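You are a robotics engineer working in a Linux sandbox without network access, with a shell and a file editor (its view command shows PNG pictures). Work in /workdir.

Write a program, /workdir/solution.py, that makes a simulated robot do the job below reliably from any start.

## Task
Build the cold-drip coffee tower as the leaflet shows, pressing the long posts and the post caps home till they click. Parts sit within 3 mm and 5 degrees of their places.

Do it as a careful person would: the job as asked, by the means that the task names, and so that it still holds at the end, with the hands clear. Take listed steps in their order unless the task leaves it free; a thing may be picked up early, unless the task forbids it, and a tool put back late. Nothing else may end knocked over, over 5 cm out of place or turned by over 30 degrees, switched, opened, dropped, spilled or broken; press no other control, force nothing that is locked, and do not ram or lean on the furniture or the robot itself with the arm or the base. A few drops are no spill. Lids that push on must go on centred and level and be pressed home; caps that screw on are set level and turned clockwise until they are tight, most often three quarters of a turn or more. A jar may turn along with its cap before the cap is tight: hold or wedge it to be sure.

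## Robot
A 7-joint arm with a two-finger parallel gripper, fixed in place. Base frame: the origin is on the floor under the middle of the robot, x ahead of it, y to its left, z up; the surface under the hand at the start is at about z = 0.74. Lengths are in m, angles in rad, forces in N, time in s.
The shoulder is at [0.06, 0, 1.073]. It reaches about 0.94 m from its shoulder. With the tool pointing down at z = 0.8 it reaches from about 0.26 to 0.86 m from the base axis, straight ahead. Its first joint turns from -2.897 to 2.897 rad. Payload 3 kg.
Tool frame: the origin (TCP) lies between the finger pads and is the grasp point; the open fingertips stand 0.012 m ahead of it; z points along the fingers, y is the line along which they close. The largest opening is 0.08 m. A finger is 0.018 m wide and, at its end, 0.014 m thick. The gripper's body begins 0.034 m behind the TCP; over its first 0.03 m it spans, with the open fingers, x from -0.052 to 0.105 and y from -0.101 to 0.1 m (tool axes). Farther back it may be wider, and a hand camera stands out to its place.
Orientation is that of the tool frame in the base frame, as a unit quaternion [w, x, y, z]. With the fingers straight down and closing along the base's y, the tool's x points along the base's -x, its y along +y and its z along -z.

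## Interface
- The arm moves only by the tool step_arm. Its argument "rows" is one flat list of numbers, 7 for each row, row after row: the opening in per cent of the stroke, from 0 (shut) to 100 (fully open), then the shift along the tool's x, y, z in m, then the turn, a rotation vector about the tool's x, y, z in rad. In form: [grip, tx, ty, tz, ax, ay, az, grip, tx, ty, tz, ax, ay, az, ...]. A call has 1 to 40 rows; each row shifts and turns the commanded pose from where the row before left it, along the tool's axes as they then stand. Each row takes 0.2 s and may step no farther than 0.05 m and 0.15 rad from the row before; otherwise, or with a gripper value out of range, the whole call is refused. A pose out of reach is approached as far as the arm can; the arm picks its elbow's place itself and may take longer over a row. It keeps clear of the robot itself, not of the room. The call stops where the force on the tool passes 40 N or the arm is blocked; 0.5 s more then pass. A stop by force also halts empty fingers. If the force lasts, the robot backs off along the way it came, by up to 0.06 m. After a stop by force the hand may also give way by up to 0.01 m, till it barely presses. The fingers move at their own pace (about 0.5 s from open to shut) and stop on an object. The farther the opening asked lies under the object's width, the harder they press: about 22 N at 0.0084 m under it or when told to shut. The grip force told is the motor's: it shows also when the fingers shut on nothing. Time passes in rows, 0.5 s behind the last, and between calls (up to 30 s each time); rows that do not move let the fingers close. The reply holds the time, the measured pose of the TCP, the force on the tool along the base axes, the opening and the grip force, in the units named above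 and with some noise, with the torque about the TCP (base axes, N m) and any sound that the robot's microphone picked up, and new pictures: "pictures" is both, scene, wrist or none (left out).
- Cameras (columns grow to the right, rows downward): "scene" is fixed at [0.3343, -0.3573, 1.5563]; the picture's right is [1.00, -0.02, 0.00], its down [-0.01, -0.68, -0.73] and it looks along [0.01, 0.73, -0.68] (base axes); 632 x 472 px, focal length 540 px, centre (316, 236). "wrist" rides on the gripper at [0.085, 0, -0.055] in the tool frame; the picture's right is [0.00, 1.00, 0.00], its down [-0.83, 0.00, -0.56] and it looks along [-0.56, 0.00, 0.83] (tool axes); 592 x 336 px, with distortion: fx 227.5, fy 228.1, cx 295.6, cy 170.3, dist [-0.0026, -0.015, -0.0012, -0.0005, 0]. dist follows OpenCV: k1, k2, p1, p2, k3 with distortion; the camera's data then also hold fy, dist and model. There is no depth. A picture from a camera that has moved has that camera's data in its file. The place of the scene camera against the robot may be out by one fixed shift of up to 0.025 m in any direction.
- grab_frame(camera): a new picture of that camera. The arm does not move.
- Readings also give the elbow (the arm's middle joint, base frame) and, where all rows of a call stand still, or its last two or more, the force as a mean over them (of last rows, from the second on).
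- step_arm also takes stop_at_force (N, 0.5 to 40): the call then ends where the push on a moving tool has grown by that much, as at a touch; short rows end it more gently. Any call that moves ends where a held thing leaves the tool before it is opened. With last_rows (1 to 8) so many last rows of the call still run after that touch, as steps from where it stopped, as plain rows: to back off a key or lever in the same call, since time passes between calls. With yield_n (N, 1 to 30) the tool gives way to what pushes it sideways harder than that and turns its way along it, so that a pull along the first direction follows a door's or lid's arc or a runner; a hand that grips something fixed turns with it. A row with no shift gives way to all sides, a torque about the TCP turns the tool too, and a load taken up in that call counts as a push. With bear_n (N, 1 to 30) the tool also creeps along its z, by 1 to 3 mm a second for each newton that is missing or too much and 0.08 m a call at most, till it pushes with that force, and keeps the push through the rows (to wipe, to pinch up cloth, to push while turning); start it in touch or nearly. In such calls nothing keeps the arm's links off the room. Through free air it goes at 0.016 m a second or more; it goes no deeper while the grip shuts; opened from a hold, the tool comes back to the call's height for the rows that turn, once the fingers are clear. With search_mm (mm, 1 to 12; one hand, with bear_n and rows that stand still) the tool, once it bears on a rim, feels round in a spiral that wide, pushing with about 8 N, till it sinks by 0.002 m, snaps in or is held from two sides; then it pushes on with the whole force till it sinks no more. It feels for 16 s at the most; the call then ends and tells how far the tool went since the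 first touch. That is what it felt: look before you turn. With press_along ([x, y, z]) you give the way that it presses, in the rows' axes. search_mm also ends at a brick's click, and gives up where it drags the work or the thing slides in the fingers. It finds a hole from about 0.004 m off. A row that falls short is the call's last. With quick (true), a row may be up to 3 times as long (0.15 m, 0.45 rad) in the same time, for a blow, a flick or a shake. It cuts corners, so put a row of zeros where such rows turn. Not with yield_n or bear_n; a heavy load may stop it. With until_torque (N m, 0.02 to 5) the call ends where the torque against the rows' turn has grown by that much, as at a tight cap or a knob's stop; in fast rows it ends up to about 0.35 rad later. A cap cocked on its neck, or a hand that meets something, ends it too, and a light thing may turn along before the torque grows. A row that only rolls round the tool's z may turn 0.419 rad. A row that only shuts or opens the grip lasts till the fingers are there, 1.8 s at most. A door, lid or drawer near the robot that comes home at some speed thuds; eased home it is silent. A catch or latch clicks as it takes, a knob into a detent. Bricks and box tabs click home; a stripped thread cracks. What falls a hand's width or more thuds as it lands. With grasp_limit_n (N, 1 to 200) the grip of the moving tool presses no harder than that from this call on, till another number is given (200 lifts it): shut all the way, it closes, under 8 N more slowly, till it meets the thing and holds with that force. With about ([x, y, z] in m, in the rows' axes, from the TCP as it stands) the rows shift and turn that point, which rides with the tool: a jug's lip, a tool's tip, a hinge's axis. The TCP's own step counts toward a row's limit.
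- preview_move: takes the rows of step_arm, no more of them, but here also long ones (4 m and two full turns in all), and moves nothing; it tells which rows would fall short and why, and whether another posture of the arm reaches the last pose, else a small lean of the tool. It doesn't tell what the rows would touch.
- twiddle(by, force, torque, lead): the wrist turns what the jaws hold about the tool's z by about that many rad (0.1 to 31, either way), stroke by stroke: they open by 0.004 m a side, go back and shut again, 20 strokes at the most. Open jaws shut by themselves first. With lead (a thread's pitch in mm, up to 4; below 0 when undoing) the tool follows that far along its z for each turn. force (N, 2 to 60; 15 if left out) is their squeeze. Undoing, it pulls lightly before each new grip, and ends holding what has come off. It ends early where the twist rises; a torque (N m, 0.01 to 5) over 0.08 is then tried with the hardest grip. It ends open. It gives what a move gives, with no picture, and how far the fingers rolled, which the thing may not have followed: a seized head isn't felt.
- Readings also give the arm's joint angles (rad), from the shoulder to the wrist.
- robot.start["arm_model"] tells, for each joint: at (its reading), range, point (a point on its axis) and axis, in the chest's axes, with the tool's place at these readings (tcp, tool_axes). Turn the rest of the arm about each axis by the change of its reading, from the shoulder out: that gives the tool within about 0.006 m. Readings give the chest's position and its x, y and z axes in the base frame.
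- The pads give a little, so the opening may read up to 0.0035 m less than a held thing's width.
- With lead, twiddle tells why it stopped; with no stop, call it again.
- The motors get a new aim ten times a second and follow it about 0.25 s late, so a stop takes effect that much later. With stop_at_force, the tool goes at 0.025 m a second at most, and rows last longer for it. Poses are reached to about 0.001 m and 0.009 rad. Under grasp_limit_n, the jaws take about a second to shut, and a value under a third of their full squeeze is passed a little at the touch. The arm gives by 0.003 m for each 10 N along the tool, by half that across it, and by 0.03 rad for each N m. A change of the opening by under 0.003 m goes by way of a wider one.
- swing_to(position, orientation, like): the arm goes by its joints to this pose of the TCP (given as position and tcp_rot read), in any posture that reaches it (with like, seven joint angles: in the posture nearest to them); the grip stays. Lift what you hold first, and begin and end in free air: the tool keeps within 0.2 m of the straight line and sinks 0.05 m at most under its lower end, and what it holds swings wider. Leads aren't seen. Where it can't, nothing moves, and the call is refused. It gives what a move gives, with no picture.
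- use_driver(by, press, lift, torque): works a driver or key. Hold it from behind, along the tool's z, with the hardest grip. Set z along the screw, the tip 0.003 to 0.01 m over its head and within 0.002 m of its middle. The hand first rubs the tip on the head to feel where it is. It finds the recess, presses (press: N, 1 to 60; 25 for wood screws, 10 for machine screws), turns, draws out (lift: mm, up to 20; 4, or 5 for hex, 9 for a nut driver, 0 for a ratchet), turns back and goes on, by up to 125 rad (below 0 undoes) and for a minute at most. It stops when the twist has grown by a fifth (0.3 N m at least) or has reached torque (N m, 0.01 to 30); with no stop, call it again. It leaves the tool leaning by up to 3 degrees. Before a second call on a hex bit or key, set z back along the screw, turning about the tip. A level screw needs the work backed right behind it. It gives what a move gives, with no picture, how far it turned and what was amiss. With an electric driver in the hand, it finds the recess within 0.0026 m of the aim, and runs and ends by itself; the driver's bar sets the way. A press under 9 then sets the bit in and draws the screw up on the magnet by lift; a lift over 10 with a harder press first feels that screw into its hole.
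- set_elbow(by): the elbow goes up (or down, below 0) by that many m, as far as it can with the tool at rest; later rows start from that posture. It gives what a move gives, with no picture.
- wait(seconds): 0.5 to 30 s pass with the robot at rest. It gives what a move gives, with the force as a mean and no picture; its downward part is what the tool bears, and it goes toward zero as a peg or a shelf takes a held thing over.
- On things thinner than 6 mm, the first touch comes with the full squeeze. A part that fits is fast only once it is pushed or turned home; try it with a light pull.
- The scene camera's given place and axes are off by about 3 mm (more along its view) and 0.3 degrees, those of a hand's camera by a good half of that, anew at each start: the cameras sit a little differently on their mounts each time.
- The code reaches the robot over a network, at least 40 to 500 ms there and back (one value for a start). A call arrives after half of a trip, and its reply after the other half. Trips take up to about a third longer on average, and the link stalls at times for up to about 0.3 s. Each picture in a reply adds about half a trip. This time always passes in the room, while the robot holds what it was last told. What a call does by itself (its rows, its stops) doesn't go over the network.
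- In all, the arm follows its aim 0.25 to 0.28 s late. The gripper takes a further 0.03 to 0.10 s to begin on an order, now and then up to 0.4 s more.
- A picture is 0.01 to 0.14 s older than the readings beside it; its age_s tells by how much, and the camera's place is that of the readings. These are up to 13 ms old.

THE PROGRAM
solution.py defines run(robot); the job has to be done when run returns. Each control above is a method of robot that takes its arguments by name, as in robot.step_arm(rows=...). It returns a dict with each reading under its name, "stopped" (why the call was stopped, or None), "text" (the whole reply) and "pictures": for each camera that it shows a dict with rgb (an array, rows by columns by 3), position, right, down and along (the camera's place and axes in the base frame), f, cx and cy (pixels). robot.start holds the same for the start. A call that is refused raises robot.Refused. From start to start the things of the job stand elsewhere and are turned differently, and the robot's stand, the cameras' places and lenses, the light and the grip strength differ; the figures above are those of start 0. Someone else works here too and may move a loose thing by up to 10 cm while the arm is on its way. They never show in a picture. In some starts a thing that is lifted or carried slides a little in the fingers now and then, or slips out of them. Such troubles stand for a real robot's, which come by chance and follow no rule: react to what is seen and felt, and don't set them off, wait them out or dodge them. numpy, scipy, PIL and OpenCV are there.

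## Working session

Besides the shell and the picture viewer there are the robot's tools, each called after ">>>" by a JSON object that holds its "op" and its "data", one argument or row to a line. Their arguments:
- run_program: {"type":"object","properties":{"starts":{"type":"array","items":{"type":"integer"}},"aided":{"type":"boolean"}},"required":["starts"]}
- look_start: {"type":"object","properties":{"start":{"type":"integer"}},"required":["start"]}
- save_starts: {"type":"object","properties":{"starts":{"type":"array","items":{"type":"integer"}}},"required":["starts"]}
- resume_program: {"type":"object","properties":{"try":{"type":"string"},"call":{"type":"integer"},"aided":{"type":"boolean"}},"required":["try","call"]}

Start 0 reads:
t: 0.0
position: [0.0637, 0.5219, 1.0932]
tcp_rot: [0.0, 0.0, 1.0, 0.0]
contact_force: [-0.1, -0.3, -0.3]
torque: [-0.03, 0.02, 0.0]
grip_width: 0.0802
gripper_force: 0.1
joint angles: [1.239, -0.098, 0.314, 2.119, 0.033, 1.115, 1.538]
elbow: [0.0504, 0.0521, 1.3967]
chest position: [-0.0001, 0.0001, 1.0731]
chest axes: [[1.0, 0.0, 0.0], [0.0, 1.0, 0.0], [0.0, 0.0, 1.0]]
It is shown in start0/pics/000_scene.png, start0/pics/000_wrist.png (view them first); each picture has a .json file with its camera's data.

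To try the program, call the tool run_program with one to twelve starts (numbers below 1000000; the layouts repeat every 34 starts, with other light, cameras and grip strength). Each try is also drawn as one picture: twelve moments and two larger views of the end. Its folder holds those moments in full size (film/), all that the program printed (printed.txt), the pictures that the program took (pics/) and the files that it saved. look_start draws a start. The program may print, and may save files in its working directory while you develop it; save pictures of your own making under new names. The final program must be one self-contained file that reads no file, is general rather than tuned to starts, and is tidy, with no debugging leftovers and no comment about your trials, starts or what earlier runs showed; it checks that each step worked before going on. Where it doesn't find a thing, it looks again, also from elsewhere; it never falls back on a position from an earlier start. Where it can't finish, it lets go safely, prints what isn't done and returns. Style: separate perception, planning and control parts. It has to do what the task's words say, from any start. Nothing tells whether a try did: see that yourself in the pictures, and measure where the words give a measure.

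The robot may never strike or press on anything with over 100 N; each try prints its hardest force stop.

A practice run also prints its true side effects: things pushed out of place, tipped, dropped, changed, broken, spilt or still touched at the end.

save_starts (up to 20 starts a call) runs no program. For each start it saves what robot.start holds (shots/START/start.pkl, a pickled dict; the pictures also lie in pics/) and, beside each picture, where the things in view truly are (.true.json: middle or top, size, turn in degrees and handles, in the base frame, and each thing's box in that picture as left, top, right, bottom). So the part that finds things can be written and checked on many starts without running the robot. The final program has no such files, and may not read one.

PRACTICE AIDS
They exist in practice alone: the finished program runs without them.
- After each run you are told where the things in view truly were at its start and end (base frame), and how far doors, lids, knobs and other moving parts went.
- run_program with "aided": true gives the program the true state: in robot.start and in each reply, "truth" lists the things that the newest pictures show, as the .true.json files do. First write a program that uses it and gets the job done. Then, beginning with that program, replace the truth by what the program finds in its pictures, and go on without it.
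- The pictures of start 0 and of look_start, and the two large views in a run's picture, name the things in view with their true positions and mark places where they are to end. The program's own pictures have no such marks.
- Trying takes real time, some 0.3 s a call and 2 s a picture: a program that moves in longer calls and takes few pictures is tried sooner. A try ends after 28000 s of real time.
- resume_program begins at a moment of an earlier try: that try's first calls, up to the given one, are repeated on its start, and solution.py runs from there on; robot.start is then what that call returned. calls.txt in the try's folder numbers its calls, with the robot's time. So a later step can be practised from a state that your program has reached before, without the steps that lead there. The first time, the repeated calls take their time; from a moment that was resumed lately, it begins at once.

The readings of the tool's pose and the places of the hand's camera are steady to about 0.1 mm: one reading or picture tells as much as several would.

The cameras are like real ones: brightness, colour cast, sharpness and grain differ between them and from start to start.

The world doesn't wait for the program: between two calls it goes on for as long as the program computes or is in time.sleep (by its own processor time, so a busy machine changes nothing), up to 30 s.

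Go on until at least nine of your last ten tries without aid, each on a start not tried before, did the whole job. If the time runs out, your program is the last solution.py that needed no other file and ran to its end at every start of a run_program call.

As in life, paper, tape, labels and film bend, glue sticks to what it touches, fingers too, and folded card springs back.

```bash
cd /workdir; ls -laR . | head -50; cat start0/pics/*.json; nproc; free -g
```

```text
.:
total 16
drwxr-xr-x  4 agent agent 4096 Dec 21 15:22 .
drwxr-xr-x 22 root  root  4096 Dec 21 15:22 ..
drwxr-xr-x  2 agent agent 4096 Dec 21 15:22 pics
drwxr-xr-x  3 agent agent 4096 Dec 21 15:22 start0

./pics:
total 8
drwxr-xr-x 2 agent agent 4096 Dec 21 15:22 .
drwxr-xr-x 4 agent agent 4096 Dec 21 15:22 ..

./start0:
total 12
drwxr-xr-x 3 agent agent 4096 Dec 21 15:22 .
drwxr-xr-x 4 agent agent 4096 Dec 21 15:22 ..
drwxr-xr-x 2 agent agent 4096 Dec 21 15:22 pics

./start0/pics:
total 696
drwxr-xr-x 2 agent agent   4096 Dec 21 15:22 .
drwxr-xr-x 3 agent agent   4096 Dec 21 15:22 ..
-rw-r--r-- 1 agent agent    199 Jan  1  1970 000_scene.json
-rw-r--r-- 1 agent agent 423793 Jan  1  1970 000_scene.png
-rw-r--r-- 1 agent agent    276 Jan  1  1970 000_wrist.json
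-rw-r--r-- 1 agent agent 266694 Jan  1  1970 000_wrist.png
{"position": [0.3343, -0.3573, 1.5563], "right": [0.9998, -0.0176, 0.0], "down": [-0.0121, -0.6846, -0.7288], "along": [0.0129, 0.7287, -0.6847], "f": 540.5, "cx": 316.0, "cy": 236.0, "age_s": 0.026}{"position": [-0.0221, 0.522, 1.1475], "right": [0.0014, 1.0, 0.0007], "down": [0.8267, -0.0016, 0.5626], "along": [0.5626, -0.0002, -0.8267], "f": 227.5, "cx": 295.6, "cy": 170.3, "fy": 228.1, "dist": [-0.0026, -0.015, -0.0012, -0.0005, 0], "model": "radial", "age_s": 0.039}2
               total        used        free      shared  buff/cache   available
Mem:               3           0           3           0           0           3
Swap:              0           0           0
```

View /workdir/start0/pics/000_scene.png

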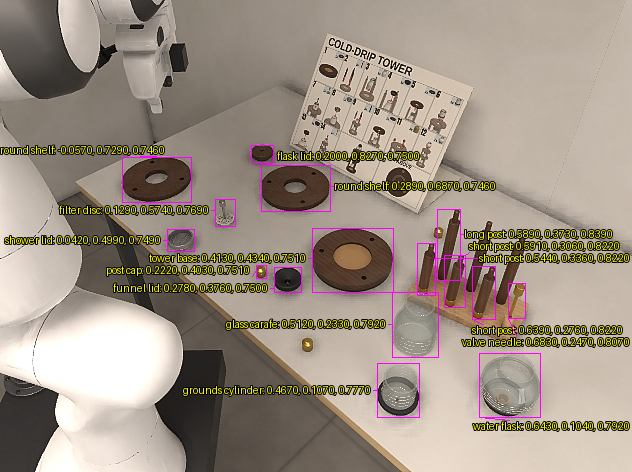

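View /workdir/start0/pics/000_wrist.png

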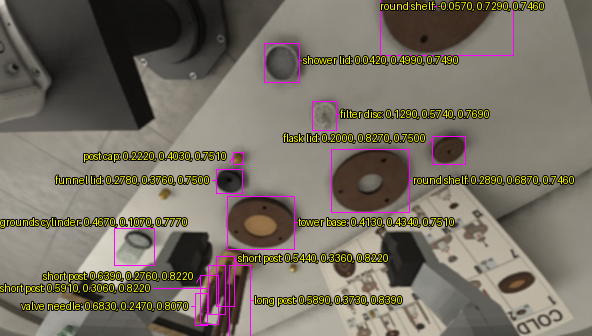

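>>> {"op": "save_starts", "data": {
  "starts": [0,1,2,3,4,5,6,7,8,9,10,11,12,13,14,15,16,17,18,19]
}}

```text
shots/0: start.pkl, pics/000_scene.true.json, pics/000_wrist.true.json
shots/1: start.pkl, pics/000_scene.true.json, pics/000_wrist.true.json
shots/2: start.pkl, pics/000_scene.true.json, pics/000_wrist.true.json
shots/3: start.pkl, pics/000_scene.true.json, pics/000_wrist.true.json
shots/4: start.pkl, pics/000_scene.true.json, pics/000_wrist.true.json
shots/5: start.pkl, pics/000_scene.true.json, pics/000_wrist.true.json
shots/6: start.pkl, pics/000_scene.true.json, pics/000_wrist.true.json
shots/7: start.pkl, pics/000_scene.true.json, pics/000_wrist.true.json
shots/8: start.pkl, pics/000_scene.true.json, pics/000_wrist.true.json
shots/9: start.pkl, pics/000_scene.true.json, pics/000_wrist.true.json
shots/10: start.pkl, pics/000_scene.true.json, pics/000_wrist.true.json
shots/11: start.pkl, pics/000_scene.true.json, pics/000_wrist.true.json
shots/12: start.pkl, pics/000_scene.true.json, pics/000_wrist.true.json
shots/13: start.pkl, pics/000_scene.true.json, pics/000_wrist.true.json
shots/14: start.pkl, pics/000_scene.true.json, pics/000_wrist.true.json
shots/15: start.pkl, pics/000_scene.true.json, pics/000_wrist.true.json
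shots/16: start.pkl, pics/000_scene.true.json, pics/000_wrist.true.json
shots/17: start.pkl, pics/000_scene.true.json, pics/000_wrist.true.json
shots/18: start.pkl, pics/000_scene.true.json, pics/000_wrist.true.json
shots/19: start.pkl, pics/000_scene.true.json, pics/000_wrist.true.json
```

>>> {"op": "look_start", "data": {
  "start": 1
}}

```text
t: 0.0
position: [0.4701, 0.1204, 1.0092]
tcp_rot: [0.0, 0.0, 1.0, 0.0]
contact_force: [-0.4, 0.6, 0.7]
torque: [0.0, 0.04, -0.01]
grip_width: 0.08
gripper_force: 0.0
joint angles: [0.272, -0.281, 0.014, 2.548, 0.005, 0.874, 0.283]
elbow: [0.0506, 0.0019, 1.3976]
chest position: [0.0001, 0.0001, 1.073]
chest axes: [[1.0, -0.0002, 0.0], [0.0002, 1.0, 0.0], [0.0, 0.0, 1.0]]
pictures: runs/002_start1/pics/000_scene.png, runs/002_start1/pics/000_wrist.png
```

```bash
cd /workdir; ls -R shots/0 runs; cat shots/0/pics/000_scene.true.json; echo; cat shots/0/pics/000_wrist.true.json; python3 -c "
import pickle
d=pickle.load(open('shots/0/start.pkl','rb'))
for k,v in d.items():
    if k!='pictures': print(k,':',v)
print({k:{kk:(vv if kk!='rgb' else vv.shape) for kk,vv in v.items()} for k,v in d['pictures'].items()})
"; python3 -V; pip list 2>/dev/null
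```

```text
runs:
002_start1

runs/002_start1:
pics

runs/002_start1/pics:
000_scene.json
000_scene.png
000_wrist.json
000_wrist.png

shots/0:
pics
start.pkl

shots/0/pics:
000_scene.json
000_scene.png
000_scene.true.json
000_wrist.json
000_wrist.png
000_wrist.true.json
{"time_s": 0.0, "things": [{"name": "tower base", "centre": [0.413, 0.434, 0.751], "size": [0.168, 0.168, 0.022], "yaw": -43.0, "tilt": 0, "foot_top_z": [0.74, 0.762], "box": [312, 228, 393, 292]}, {"name": "short post", "centre": [0.544, 0.336, 0.822], "size": [0.02, 0.02, 0.129], "yaw": -32.0, "tilt": 0, "foot_top_z": [0.758, 0.887], "box": [417, 243, 435, 295]}, {"name": "short post", "centre": [0.591, 0.306, 0.822], "size": [0.02, 0.02, 0.129], "yaw": -32.0, "tilt": 0, "foot_top_z": [0.758, 0.887], "box": [444, 255, 465, 307]}, {"name": "short post", "centre": [0.639, 0.276, 0.822], "size": [0.02, 0.02, 0.129], "yaw": -32.0, "tilt": 0, "foot_top_z": [0.758, 0.887], "box": [472, 266, 495, 319]}, {"name": "round shelf", "centre": [0.289, 0.687, 0.746], "size": [0.168, 0.168, 0.012], "yaw": -44.0, "tilt": 0, "foot_top_z": [0.74, 0.752], "box": [261, 165, 330, 211]}, {"name": "round shelf", "centre": [-0.057, 0.729, 0.746], "size": [0.168, 0.168, 0.012], "yaw": 21.0, "tilt": 0, "foot_top_z": [0.74, 0.752], "box": [122, 157, 191, 202]}, {"name": "glass carafe", "centre": [0.512, 0.233, 0.792], "size": [0.076, 0.076, 0.105], "yaw": 8.0, "tilt": 0, "foot_top_z": [0.74, 0.845], "box": [392, 292, 438, 357]}, {"name": "funnel lid", "centre": [0.278, 0.376, 0.75], "size": [0.054, 0.054, 0.02], "yaw": 48.0, "tilt": 0, "foot_top_z": [0.74, 0.76], "box": [274, 267, 301, 292]}, {"name": "grounds cylinder", "centre": [0.467, 0.107, 0.777], "size": [0.066, 0.066, 0.075], "yaw": 148.0, "tilt": 0, "foot_top_z": [0.74,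 0.815], "box": [377, 363, 419, 417]}, {"name": "filter disc", "centre": [0.129, 0.574, 0.769], "size": [0.044, 0.044, 0.058], "yaw": -62.0, "tilt": 0, "foot_top_z": [0.74, 0.798], "box": [215, 199, 235, 226]}, {"name": "shower lid", "centre": [0.042, 0.499, 0.749], "size": [0.056, 0.056, 0.019], "yaw": -53.0, "tilt": 0, "foot_top_z": [0.74, 0.759], "box": [167, 229, 194, 251]}, {"name": "water flask", "centre": [0.643, 0.104, 0.792], "size": [0.088, 0.088, 0.105], "yaw": 35.0, "tilt": 0, "foot_top_z": [0.74, 0.845], "box": [479, 353, 540, 417]}, {"name": "flask lid", "centre": [0.2, 0.827, 0.75], "size": [0.056, 0.056, 0.02], "yaw": 119.0, "tilt": 0, "foot_top_z": [0.74, 0.76], "box": [251, 145, 273, 162]}, {"name": "valve needle", "centre": [0.683, 0.247, 0.807], "size": [0.016, 0.016, 0.127], "yaw": -32.0, "tilt": 1, "foot_top_z": [0.744, 0.871], "box": [508, 283, 525, 318]}, {"name": "long post", "centre": [0.589, 0.373, 0.839], "size": [0.02, 0.02, 0.189], "yaw": -32.0, "tilt": 0, "foot_top_z": [0.745, 0.934], "box": [437, 209, 460, 280]}, {"name": "post cap", "centre": [0.222, 0.403, 0.751], "size": [0.02, 0.02, 0.022], "yaw": 125.0, "tilt": 0, "foot_top_z": [0.74, 0.762], "box": [256, 265, 266, 278]}]}
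{"time_s": 0.0, "things": [{"name": "tower base", "centre": [0.413, 0.434, 0.751], "size": [0.168, 0.168, 0.022], "yaw": -43.0, "tilt": 0, "foot_top_z": [0.74, 0.762], "box": [227, 196, 294, 249]}, {"name": "short post", "centre": [0.544, 0.336, 0.822], "size": [0.02, 0.02, 0.129], "yaw": -32.0, "tilt": 0, "foot_top_z": [0.758, 0.887], "box": [216, 256, 234, 306]}, {"name": "short post", "centre": [0.591, 0.306, 0.822], "size": [0.02, 0.02, 0.129], "yaw": -32.0, "tilt": 0, "foot_top_z": [0.758, 0.887], "box": [208, 265, 225, 314]}, {"name": "short post", "centre": [0.639, 0.276, 0.822], "size": [0.02, 0.02, 0.129], "yaw": -32.0, "tilt": 0, "foot_top_z": [0.758, 0.887], "box": [200, 275, 218, 324]}, {"name": "round shelf", "centre": [0.289, 0.687, 0.746], "size": [0.168, 0.168, 0.012], "yaw": -44.0, "tilt": 0, "foot_top_z": [0.74, 0.752], "box": [331, 149, 409, 212]}, {"name": "round shelf", "centre": [-0.057, 0.729, 0.746], "size": [0.168, 0.168, 0.012], "yaw": 21.0, "tilt": 0, "foot_top_z": [0.74, 0.752], "box": [380, -71, 513, 55]}, {"name": "glass carafe", "centre": [0.512, 0.233, 0.792], "size": [0.076, 0.076, 0.105], "yaw": 8.0, "tilt": 0, "foot_top_z": [0.74, 0.845]}, {"name": "funnel lid", "centre": [0.278, 0.376, 0.75], "size": [0.054, 0.054, 0.02], "yaw": 48.0, "tilt": 0, "foot_top_z": [0.74, 0.76], "box": [216, 169, 242, 193]}, {"name": "grounds cylinder", "centre": [0.467, 0.107, 0.777], "size": [0.066, 0.066, 0.075], "yaw": 148.0, "tilt": 0, "foot_top_z": [0.74, 0.815], "box": [114, 228, 154, 265]}, {"name": "filter disc", "centre": [0.129, 0.574, 0.769], "size": [0.044, 0.044, 0.058], "yaw": -62.0, "tilt": 0, "foot_top_z": [0.74, 0.798], "box": [312, 101, 336, 130]}, {"name": "shower lid", "centre": [0.042, 0.499, 0.749], "size": [0.056, 0.056, 0.019], "yaw":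 -53.0, "tilt": 0, "foot_top_z": [0.74, 0.759], "box": [264, 43, 299, 82]}, {"name": "water flask", "centre": [0.643, 0.104, 0.792], "size": [0.088, 0.088, 0.105], "yaw": 35.0, "tilt": 0, "foot_top_z": [0.74, 0.845]}, {"name": "flask lid", "centre": [0.2, 0.827, 0.75], "size": [0.056, 0.056, 0.02], "yaw": 119.0, "tilt": 0, "foot_top_z": [0.74, 0.76], "box": [432, 136, 465, 164]}, {"name": "valve needle", "centre": [0.683, 0.247, 0.807], "size": [0.016, 0.016, 0.127], "yaw": -32.0, "tilt": 1, "foot_top_z": [0.744, 0.871], "box": [195, 293, 207, 325]}, {"name": "long post", "centre": [0.589, 0.373, 0.839], "size": [0.02, 0.02, 0.189], "yaw": -32.0, "tilt": 0, "foot_top_z": [0.745, 0.934], "box": [229, 265, 250, 337]}, {"name": "post cap", "centre": [0.222, 0.403, 0.751], "size": [0.02, 0.02, 0.022], "yaw": 125.0, "tilt": 0, "foot_top_z": [0.74, 0.762], "box": [233, 152, 243, 164]}]}stopped : None
text : t: 0.0
position: [0.0637, 0.5219, 1.0932]
tcp_rot: [0.0, 0.0, 1.0, 0.0]
contact_force: [-0.1, -0.3, -0.3]
torque: [-0.03, 0.02, 0.0]
grip_width: 0.0802
gripper_force: 0.1
joint angles: [1.239, -0.098, 0.314, 2.119, 0.033, 1.115, 1.538]
elbow: [0.0504, 0.0521, 1.3967]
chest position: [-0.0001, 0.0001, 1.0731]
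chest axes: [[1.0, 0.0, 0.0], [0.0, 1.0, 0.0], [0.0, 0.0, 1.0]]
t : 0.0
position : [0.0637, 0.5219, 1.0932]
tcp_rot : [0.0, 0.0, 1.0, 0.0]
contact_force : [-0.1, -0.3, -0.3]
torque : [-0.03, 0.02, 0.0]
grip_width : 0.0802
gripper_force : 0.1
joint angles : [1.239, -0.098, 0.314, 2.119, 0.033, 1.115, 1.538]
elbow : [0.0504, 0.0521, 1.3967]
chest position : [-0.0001, 0.0001, 1.0731]
chest axes : [[1.0, 0.0, 0.0], [0.0, 1.0, 0.0], [0.0, 0.0, 1.0]]
arm_model : {'at': [1.23971, -0.09721, 0.31468, 2.119, 0.03334, 1.11561, 1.53816], 'range': [[-2.86234, 2.86234], [-1.72788, 1.72788], [-2.86234, 2.86234], [0.10472, 3.03687], [-2.86234, 2.86234], [-0.57596, 3.12414], [-3.64774, 2.07694]], 'point': [[0.06, 0.0, 0.0], [0.06, 0.0, 0.0], [0.05, -0.029, 0.3145], [0.0513, 0.0531, 0.3221], [0.061, 0.4341, 0.2273], [0.061, 0.4341, 0.2273], [0.0638, 0.5221, 0.1203]], 'axis': [[0.0, 0.0, 1.0], [-0.9457, 0.3251, 0.0], [-0.0316, -0.0918, 0.9953], [-0.9994, 0.0179, -0.03], [0.0293, 0.8976, -0.4398], [-0.9995, 0.0326, 0.0], [0.0, -0.0002, -1.0]], 'slides': [False, False, False, False, False, False, False], 'tcp': [0.0638, 0.5221, 0.0203], 'tool_axes': [[-1.0, 0.0, 0.0], [0.0, 1.0, -0.0002], [0.0, -0.0002, -1.0]]}
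{'scene': {'position': array([ 0.3343, -0.3573,  1.5563]), 'right': array([ 0.9998, -0.0176,  0.    ]), 'down': array([-0.0121, -0.6846, -0.7288]), 'along': array([ 0.0129,  0.7287, -0.6847]), 'f': 540.5, 'cx': 316.0, 'cy': 236.0, 'age_s': 0.026, 'rgb': (472, 632, 3)}, 'wrist': {'position': array([-0.0221,  0.522 ,  1.1475]), 'right': array([1.4e-03, 1.0e+00, 7.0e-04]), 'down': array([ 0.8267, -0.0016,  0.5626]), 'along': array([ 5.626e-01, -2.000e-04, -8.267e-01]), 'f': 227.5, 'cx': 295.6, 'cy': 170.3, 'fy': 228.1, 'dist': array([-0.0026, -0.015 , -0.0012, -0.0005,  0.    ]), 'model': 'radial', 'age_s': 0.039, 'rgb': (336, 592, 3)}}
Python 3.13.15
```

View /workdir/runs/002_start1/pics/000_scene.png

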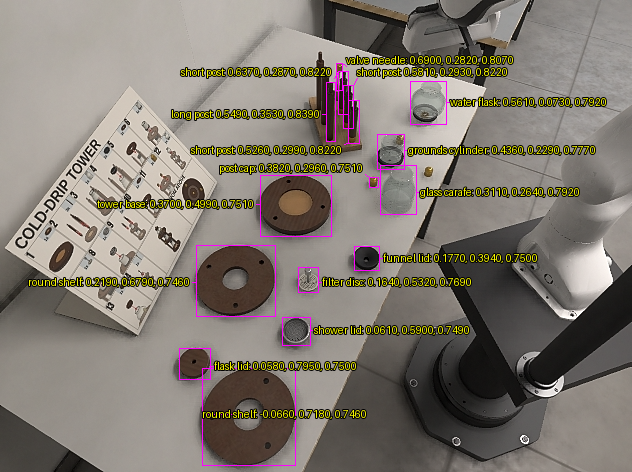

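>>> {"op": "save_starts", "data": {
  "starts": [20,21,22,23,24,25,26,27,28,29,30,31,32,33]
}}

```text
shots/20: start.pkl, pics/000_scene.true.json, pics/000_wrist.true.json
shots/21: start.pkl, pics/000_scene.true.json, pics/000_wrist.true.json
shots/22: start.pkl, pics/000_scene.true.json, pics/000_wrist.true.json
shots/23: start.pkl, pics/000_scene.true.json, pics/000_wrist.true.json
shots/24: start.pkl, pics/000_scene.true.json, pics/000_wrist.true.json
shots/25: start.pkl, pics/000_scene.true.json, pics/000_wrist.true.json
shots/26: start.pkl, pics/000_scene.true.json, pics/000_wrist.true.json
shots/27: start.pkl, pics/000_scene.true.json, pics/000_wrist.true.json
shots/28: start.pkl, pics/000_scene.true.json, pics/000_wrist.true.json
shots/29: start.pkl, pics/000_scene.true.json, pics/000_wrist.true.json
shots/30: start.pkl, pics/000_scene.true.json, pics/000_wrist.true.json
shots/31: start.pkl, pics/000_scene.true.json, pics/000_wrist.true.json
shots/32: start.pkl, pics/000_scene.true.json, pics/000_wrist.true.json
shots/33: start.pkl, pics/000_scene.true.json, pics/000_wrist.true.json
```

```bash
cd /workdir; mkdir -p dev view; cat > dev/mont.py <<'E'
import pickle,cv2,numpy as np,json
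ims=[]
for s in range(34):
    d=pickle.load(open(f'shots/{s}/start.pkl','rb'))
    p=d['pictures']['scene']
    im=cv2.cvtColor(p['rgb'],cv2.COLOR_RGB2BGR).copy()
    cv2.putText(im,str(s),(5,30),0,1,(0,0,255),2)
    ims.append(im)
    print(s,np.round(p['position'],2),np.round(p['along'],2),p['f'],im.shape,d['position'],d['tcp_rot'],d['chest position'],d['pictures']['wrist']['f'],d['pictures']['wrist']['rgb'].shape)
while len(ims)%6: ims.append(ims[0]*0)
for k in range(0,len(ims),6):
    m=np.vstack([np.hstack(ims[k+i*3:k+i*3+3]) for i in range(2)])
    cv2.imwrite(f'view/mont{k//6}.png',m)
E
python3 dev/mont.py
```

```text
0 [ 0.33 -0.36  1.56] [ 0.01  0.73 -0.68] 540.5 (472, 632, 3) [0.0637, 0.5219, 1.0932] [0.0, 0.0, 1.0, 0.0] [-0.0001, 0.0001, 1.0731] 227.5 (336, 592, 3)
1 [-0.34  0.67  1.65] [ 0.54 -0.17 -0.83] 482.5 (472, 632, 3) [0.4701, 0.1204, 1.0092] [0.0, 0.0, 1.0, 0.0] [0.0001, 0.0001, 1.073] 227.5 (336, 592, 3)
2 [-0.34  0.68  1.53] [ 0.68 -0.13 -0.72] 503.7 (472, 632, 3) [0.5264, 0.0797, 1.0141] [0.0, 0.0, 1.0, 0.0] [-0.0001, 0.0001, 1.073] 227.5 (336, 592, 3)
3 [ 0.7  -0.79  1.65] [-0.17  0.79 -0.59] 648.4 (472, 632, 3) [0.1611, 0.4367, 1.0862] [0.0, 0.0, 1.0, 0.0] [0.0, -0.0001, 1.073] 227.5 (336, 592, 3)
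4 [-0.38  0.58  1.55] [ 0.65 -0.1  -0.75] 487.0 (472, 632, 3) [0.4891, 0.0643, 0.9982] [0.0, 0.0, 1.0, 0.0] [-0.0002, 0.0, 1.0731] 227.5 (336, 592, 3)
5 [ 0.7  -0.34  1.39] [-0.16  0.78 -0.61] 512.2 (472, 632, 3) [0.4087, 0.2902, 1.0929] [0.0, 0.0, 1.0, 0.0] [0.0, 0.0, 1.073] 227.5 (336, 592, 3)
6 [-0.63  0.87  1.72] [ 0.67 -0.34 -0.66] 648.4 (472, 632, 3) [0.3708, 0.3124, 1.0935] [0.0, 0.0, 1.0, 0.0] [0.0001, 0.0, 1.0731] 227.5 (336, 592, 3)
7 [ 0.03 -0.42  1.49] [ 0.55  0.51 -0.67] 549.6 (472, 632, 3) [0.4653, 0.2526, 1.0567] [0.0, 0.0, 1.0, 0.0] [0.0, 0.0, 1.0728] 227.5 (336, 592, 3)
8 [ 0.7  -0.67  1.85] [-0.13  0.7  -0.7 ] 648.4 (472, 632, 3) [0.2588, 0.4195, 1.041] [0.0, 0.0, 1.0, 0.0] [-0.0, -0.0, 1.073] 227.5 (336, 592, 3)
9 [ 0.4  -0.39  1.4 ] [-0.09  0.79 -0.61] 493.2 (472, 632, 3) [-0.0046, 0.394, 1.1028] [0.0, 0.0, 1.0, 0.0] [-0.0, -0.0, 1.073] 227.5 (336, 592, 3)
10 [-0.2   0.82  1.56] [ 0.57 -0.26 -0.78] 481.7 (472, 632, 3) [0.3937, 0.3873, 1.0491] [0.0, 0.0, 1.0, 0.0] [0.0001, -0.0, 1.073] 227.5 (336, 592, 3)
11 [-0.59  0.53  1.86] [ 0.71 -0.11 -0.7 ] 648.4 (472, 632, 3) [0.3857, 0.2628, 1.0462] [0.0, 0.0, 1.0, 0.0] [0.0001, 0.0001, 1.0729] 227.5 (336, 592, 3)
12 [-0.5   0.52  1.45] [ 0.74 -0.01 -0.67] 554.7 (472, 632, 3) [0.4225, 0.3586, 1.026] [0.0, 0.0, 1.0, 0.0] [-0.0001, 0.0, 1.0729] 227.5 (336, 592, 3)
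13 [-0.37 -0.51  1.6 ] [ 0.7   0.06 -0.71] 515.8 (472, 632, 3) [0.4882, -0.1148, 1.0712] [0.0, -0.001, 1.0, 0.0] [-0.0, 0.0, 1.0731] 227.5 (336, 592, 3)
14 [-0.52  0.62  1.46] [ 0.76 -0.11 -0.64] 486.5 (472, 632, 3) [0.3718, 0.1574, 1.0482] [0.0, 0.0, 1.0, 0.0] [0.0, -0.0, 1.0729] 227.5 (336, 592, 3)
15 [-0.36  0.49  1.61] [ 0.59  0.   -0.81] 510.3 (472, 632, 3) [0.4519, 0.1481, 1.0137] [0.0, 0.0, 1.0, 0.0] [-0.0002, -0.0001, 1.073] 227.5 (336, 592, 3)
16 [ 0.73 -0.74  1.56] [-0.24  0.8  -0.55] 648.4 (472, 632, 3) [0.2331, 0.4256, 1.0001] [0.0, 0.0, 1.0, 0.0] [-0.0001, -0.0001, 1.073] 227.5 (336, 592, 3)
17 [ 0.46 -0.78  1.61] [-0.03  0.85 -0.53] 648.4 (472, 632, 3) [0.2251, 0.4323, 1.0421] [0.0, 0.0, 1.0, 0.0] [-0.0, 0.0001, 1.0731] 227.5 (336, 592, 3)
18 [ 0.02 -0.38  1.7 ] [ 0.52  0.39 -0.77] 595.8 (472, 632, 3) [0.3698, 0.3141, 1.0682] [0.0, 0.0, 1.0, 0.0] [0.0, 0.0, 1.073] 227.5 (336, 592, 3)
19 [0.08 0.97 1.75] [ 0.31 -0.67 -0.68] 648.4 (472, 632, 3) [0.3846, -0.257, 1.0699] [0.0, 0.0, 1.0, 0.0] [-0.0001, -0.0002, 1.0728] 227.5 (336, 592, 3)
20 [-0.27  0.88  1.62] [ 0.52 -0.31 -0.79] 487.2 (472, 632, 3) [0.4016, 0.2723, 1.0143] [0.0, 0.0, 1.0, 0.0] [0.0001, -0.0, 1.073] 227.5 (336, 592, 3)
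21 [-0.04  0.92  1.73] [ 0.46 -0.6  -0.66] 648.4 (472, 632, 3) [0.3552, -0.3303, 1.0412] [0.0, 0.0, 1.0, 0.0] [0.0001, -0.0, 1.0729] 227.5 (336, 592, 3)
22 [-0.79  0.37  1.76] [ 0.74  0.1  -0.67] 648.4 (472, 632, 3) [0.4571, 0.1529, 1.0404] [0.0, 0.0, 1.0, 0.0] [0.0001, -0.0, 1.0729] 227.5 (336, 592, 3)
23 [-0.27  0.42  1.6 ] [ 0.59  0.04 -0.81] 535.7 (472, 632, 3) [0.3583, 0.4301, 1.0728] [0.0, 0.0, 1.0, 0.0] [-0.0001, 0.0, 1.0731] 227.5 (336, 592, 3)
24 [-0.02  0.82  1.9 ] [ 0.41 -0.45 -0.79] 648.4 (472, 632, 3) [0.4313, -0.126, 1.0649] [0.0, 0.0, 1.0, 0.0] [-0.0001, 0.0, 1.073] 227.5 (336, 592, 3)
25 [-0.46  0.63  1.51] [ 0.74 -0.13 -0.67] 536.9 (472, 632, 3) [0.4535, 0.0353, 1.0784] [0.0, 0.0, 1.0, 0.0] [0.0001, 0.0001, 1.073] 227.5 (336, 592, 3)
26 [ 0.4  -0.5   1.47] [ 0.02  0.75 -0.66] 500.6 (472, 632, 3) [0.1528, 0.4828, 1.0276] [0.0, 0.0, 1.0, 0.0] [-0.0001, -0.0001, 1.0729] 227.5 (336, 592, 3)
27 [-0.6   0.7   1.46] [ 0.77 -0.14 -0.62] 593.7 (472, 632, 3) [0.3871, 0.1181, 1.0614] [0.0, 0.0, 1.0, 0.0] [0.0001, -0.0001, 1.0731] 227.5 (336, 592, 3)
28 [-0.46  0.72  1.91] [ 0.55 -0.25 -0.8 ] 648.4 (472, 632, 3) [0.4726, 0.1105, 1.0519] [0.0, 0.0, 1.0, 0.0] [-0.0002, 0.0001, 1.073] 227.5 (336, 592, 3)
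29 [-0.71  0.96  1.63] [ 0.72 -0.35 -0.59] 648.4 (472, 632, 3) [0.5217, 0.0813, 0.999] [0.0, 0.0, 1.0, 0.0] [0.0, 0.0001, 1.0731] 227.5 (336, 592, 3)
30 [-0.34  0.38  1.71] [ 0.53  0.09 -0.84] 594.9 (472, 632, 3) [0.3731, 0.4172, 1.0276] [0.0, 0.0, 1.0, 0.0] [0.0001, 0.0, 1.0731] 227.5 (336, 592, 3)
31 [ 0.69 -0.21  1.63] [-0.1   0.59 -0.8 ] 421.4 (472, 632, 3) [0.3714, 0.4187, 1.005] [0.0, 0.0, 1.0, 0.0] [-0.0, -0.0, 1.073] 227.5 (336, 592, 3)
32 [-0.28  0.41  1.67] [ 0.58  0.05 -0.81] 507.3 (472, 632, 3) [0.4789, 0.0789, 1.074] [0.0, 0.0, 1.0, 0.0] [0.0001, 0.0001, 1.073] 227.5 (336, 592, 3)
33 [ 0.42 -0.45  1.41] [-0.04  0.82 -0.58] 559.9 (472, 632, 3) [0.0996, 0.4149, 1.0081] [0.0, 0.0, 1.0, 0.0] [0.0001, 0.0001, 1.0728] 227.5 (336, 592, 3)
```

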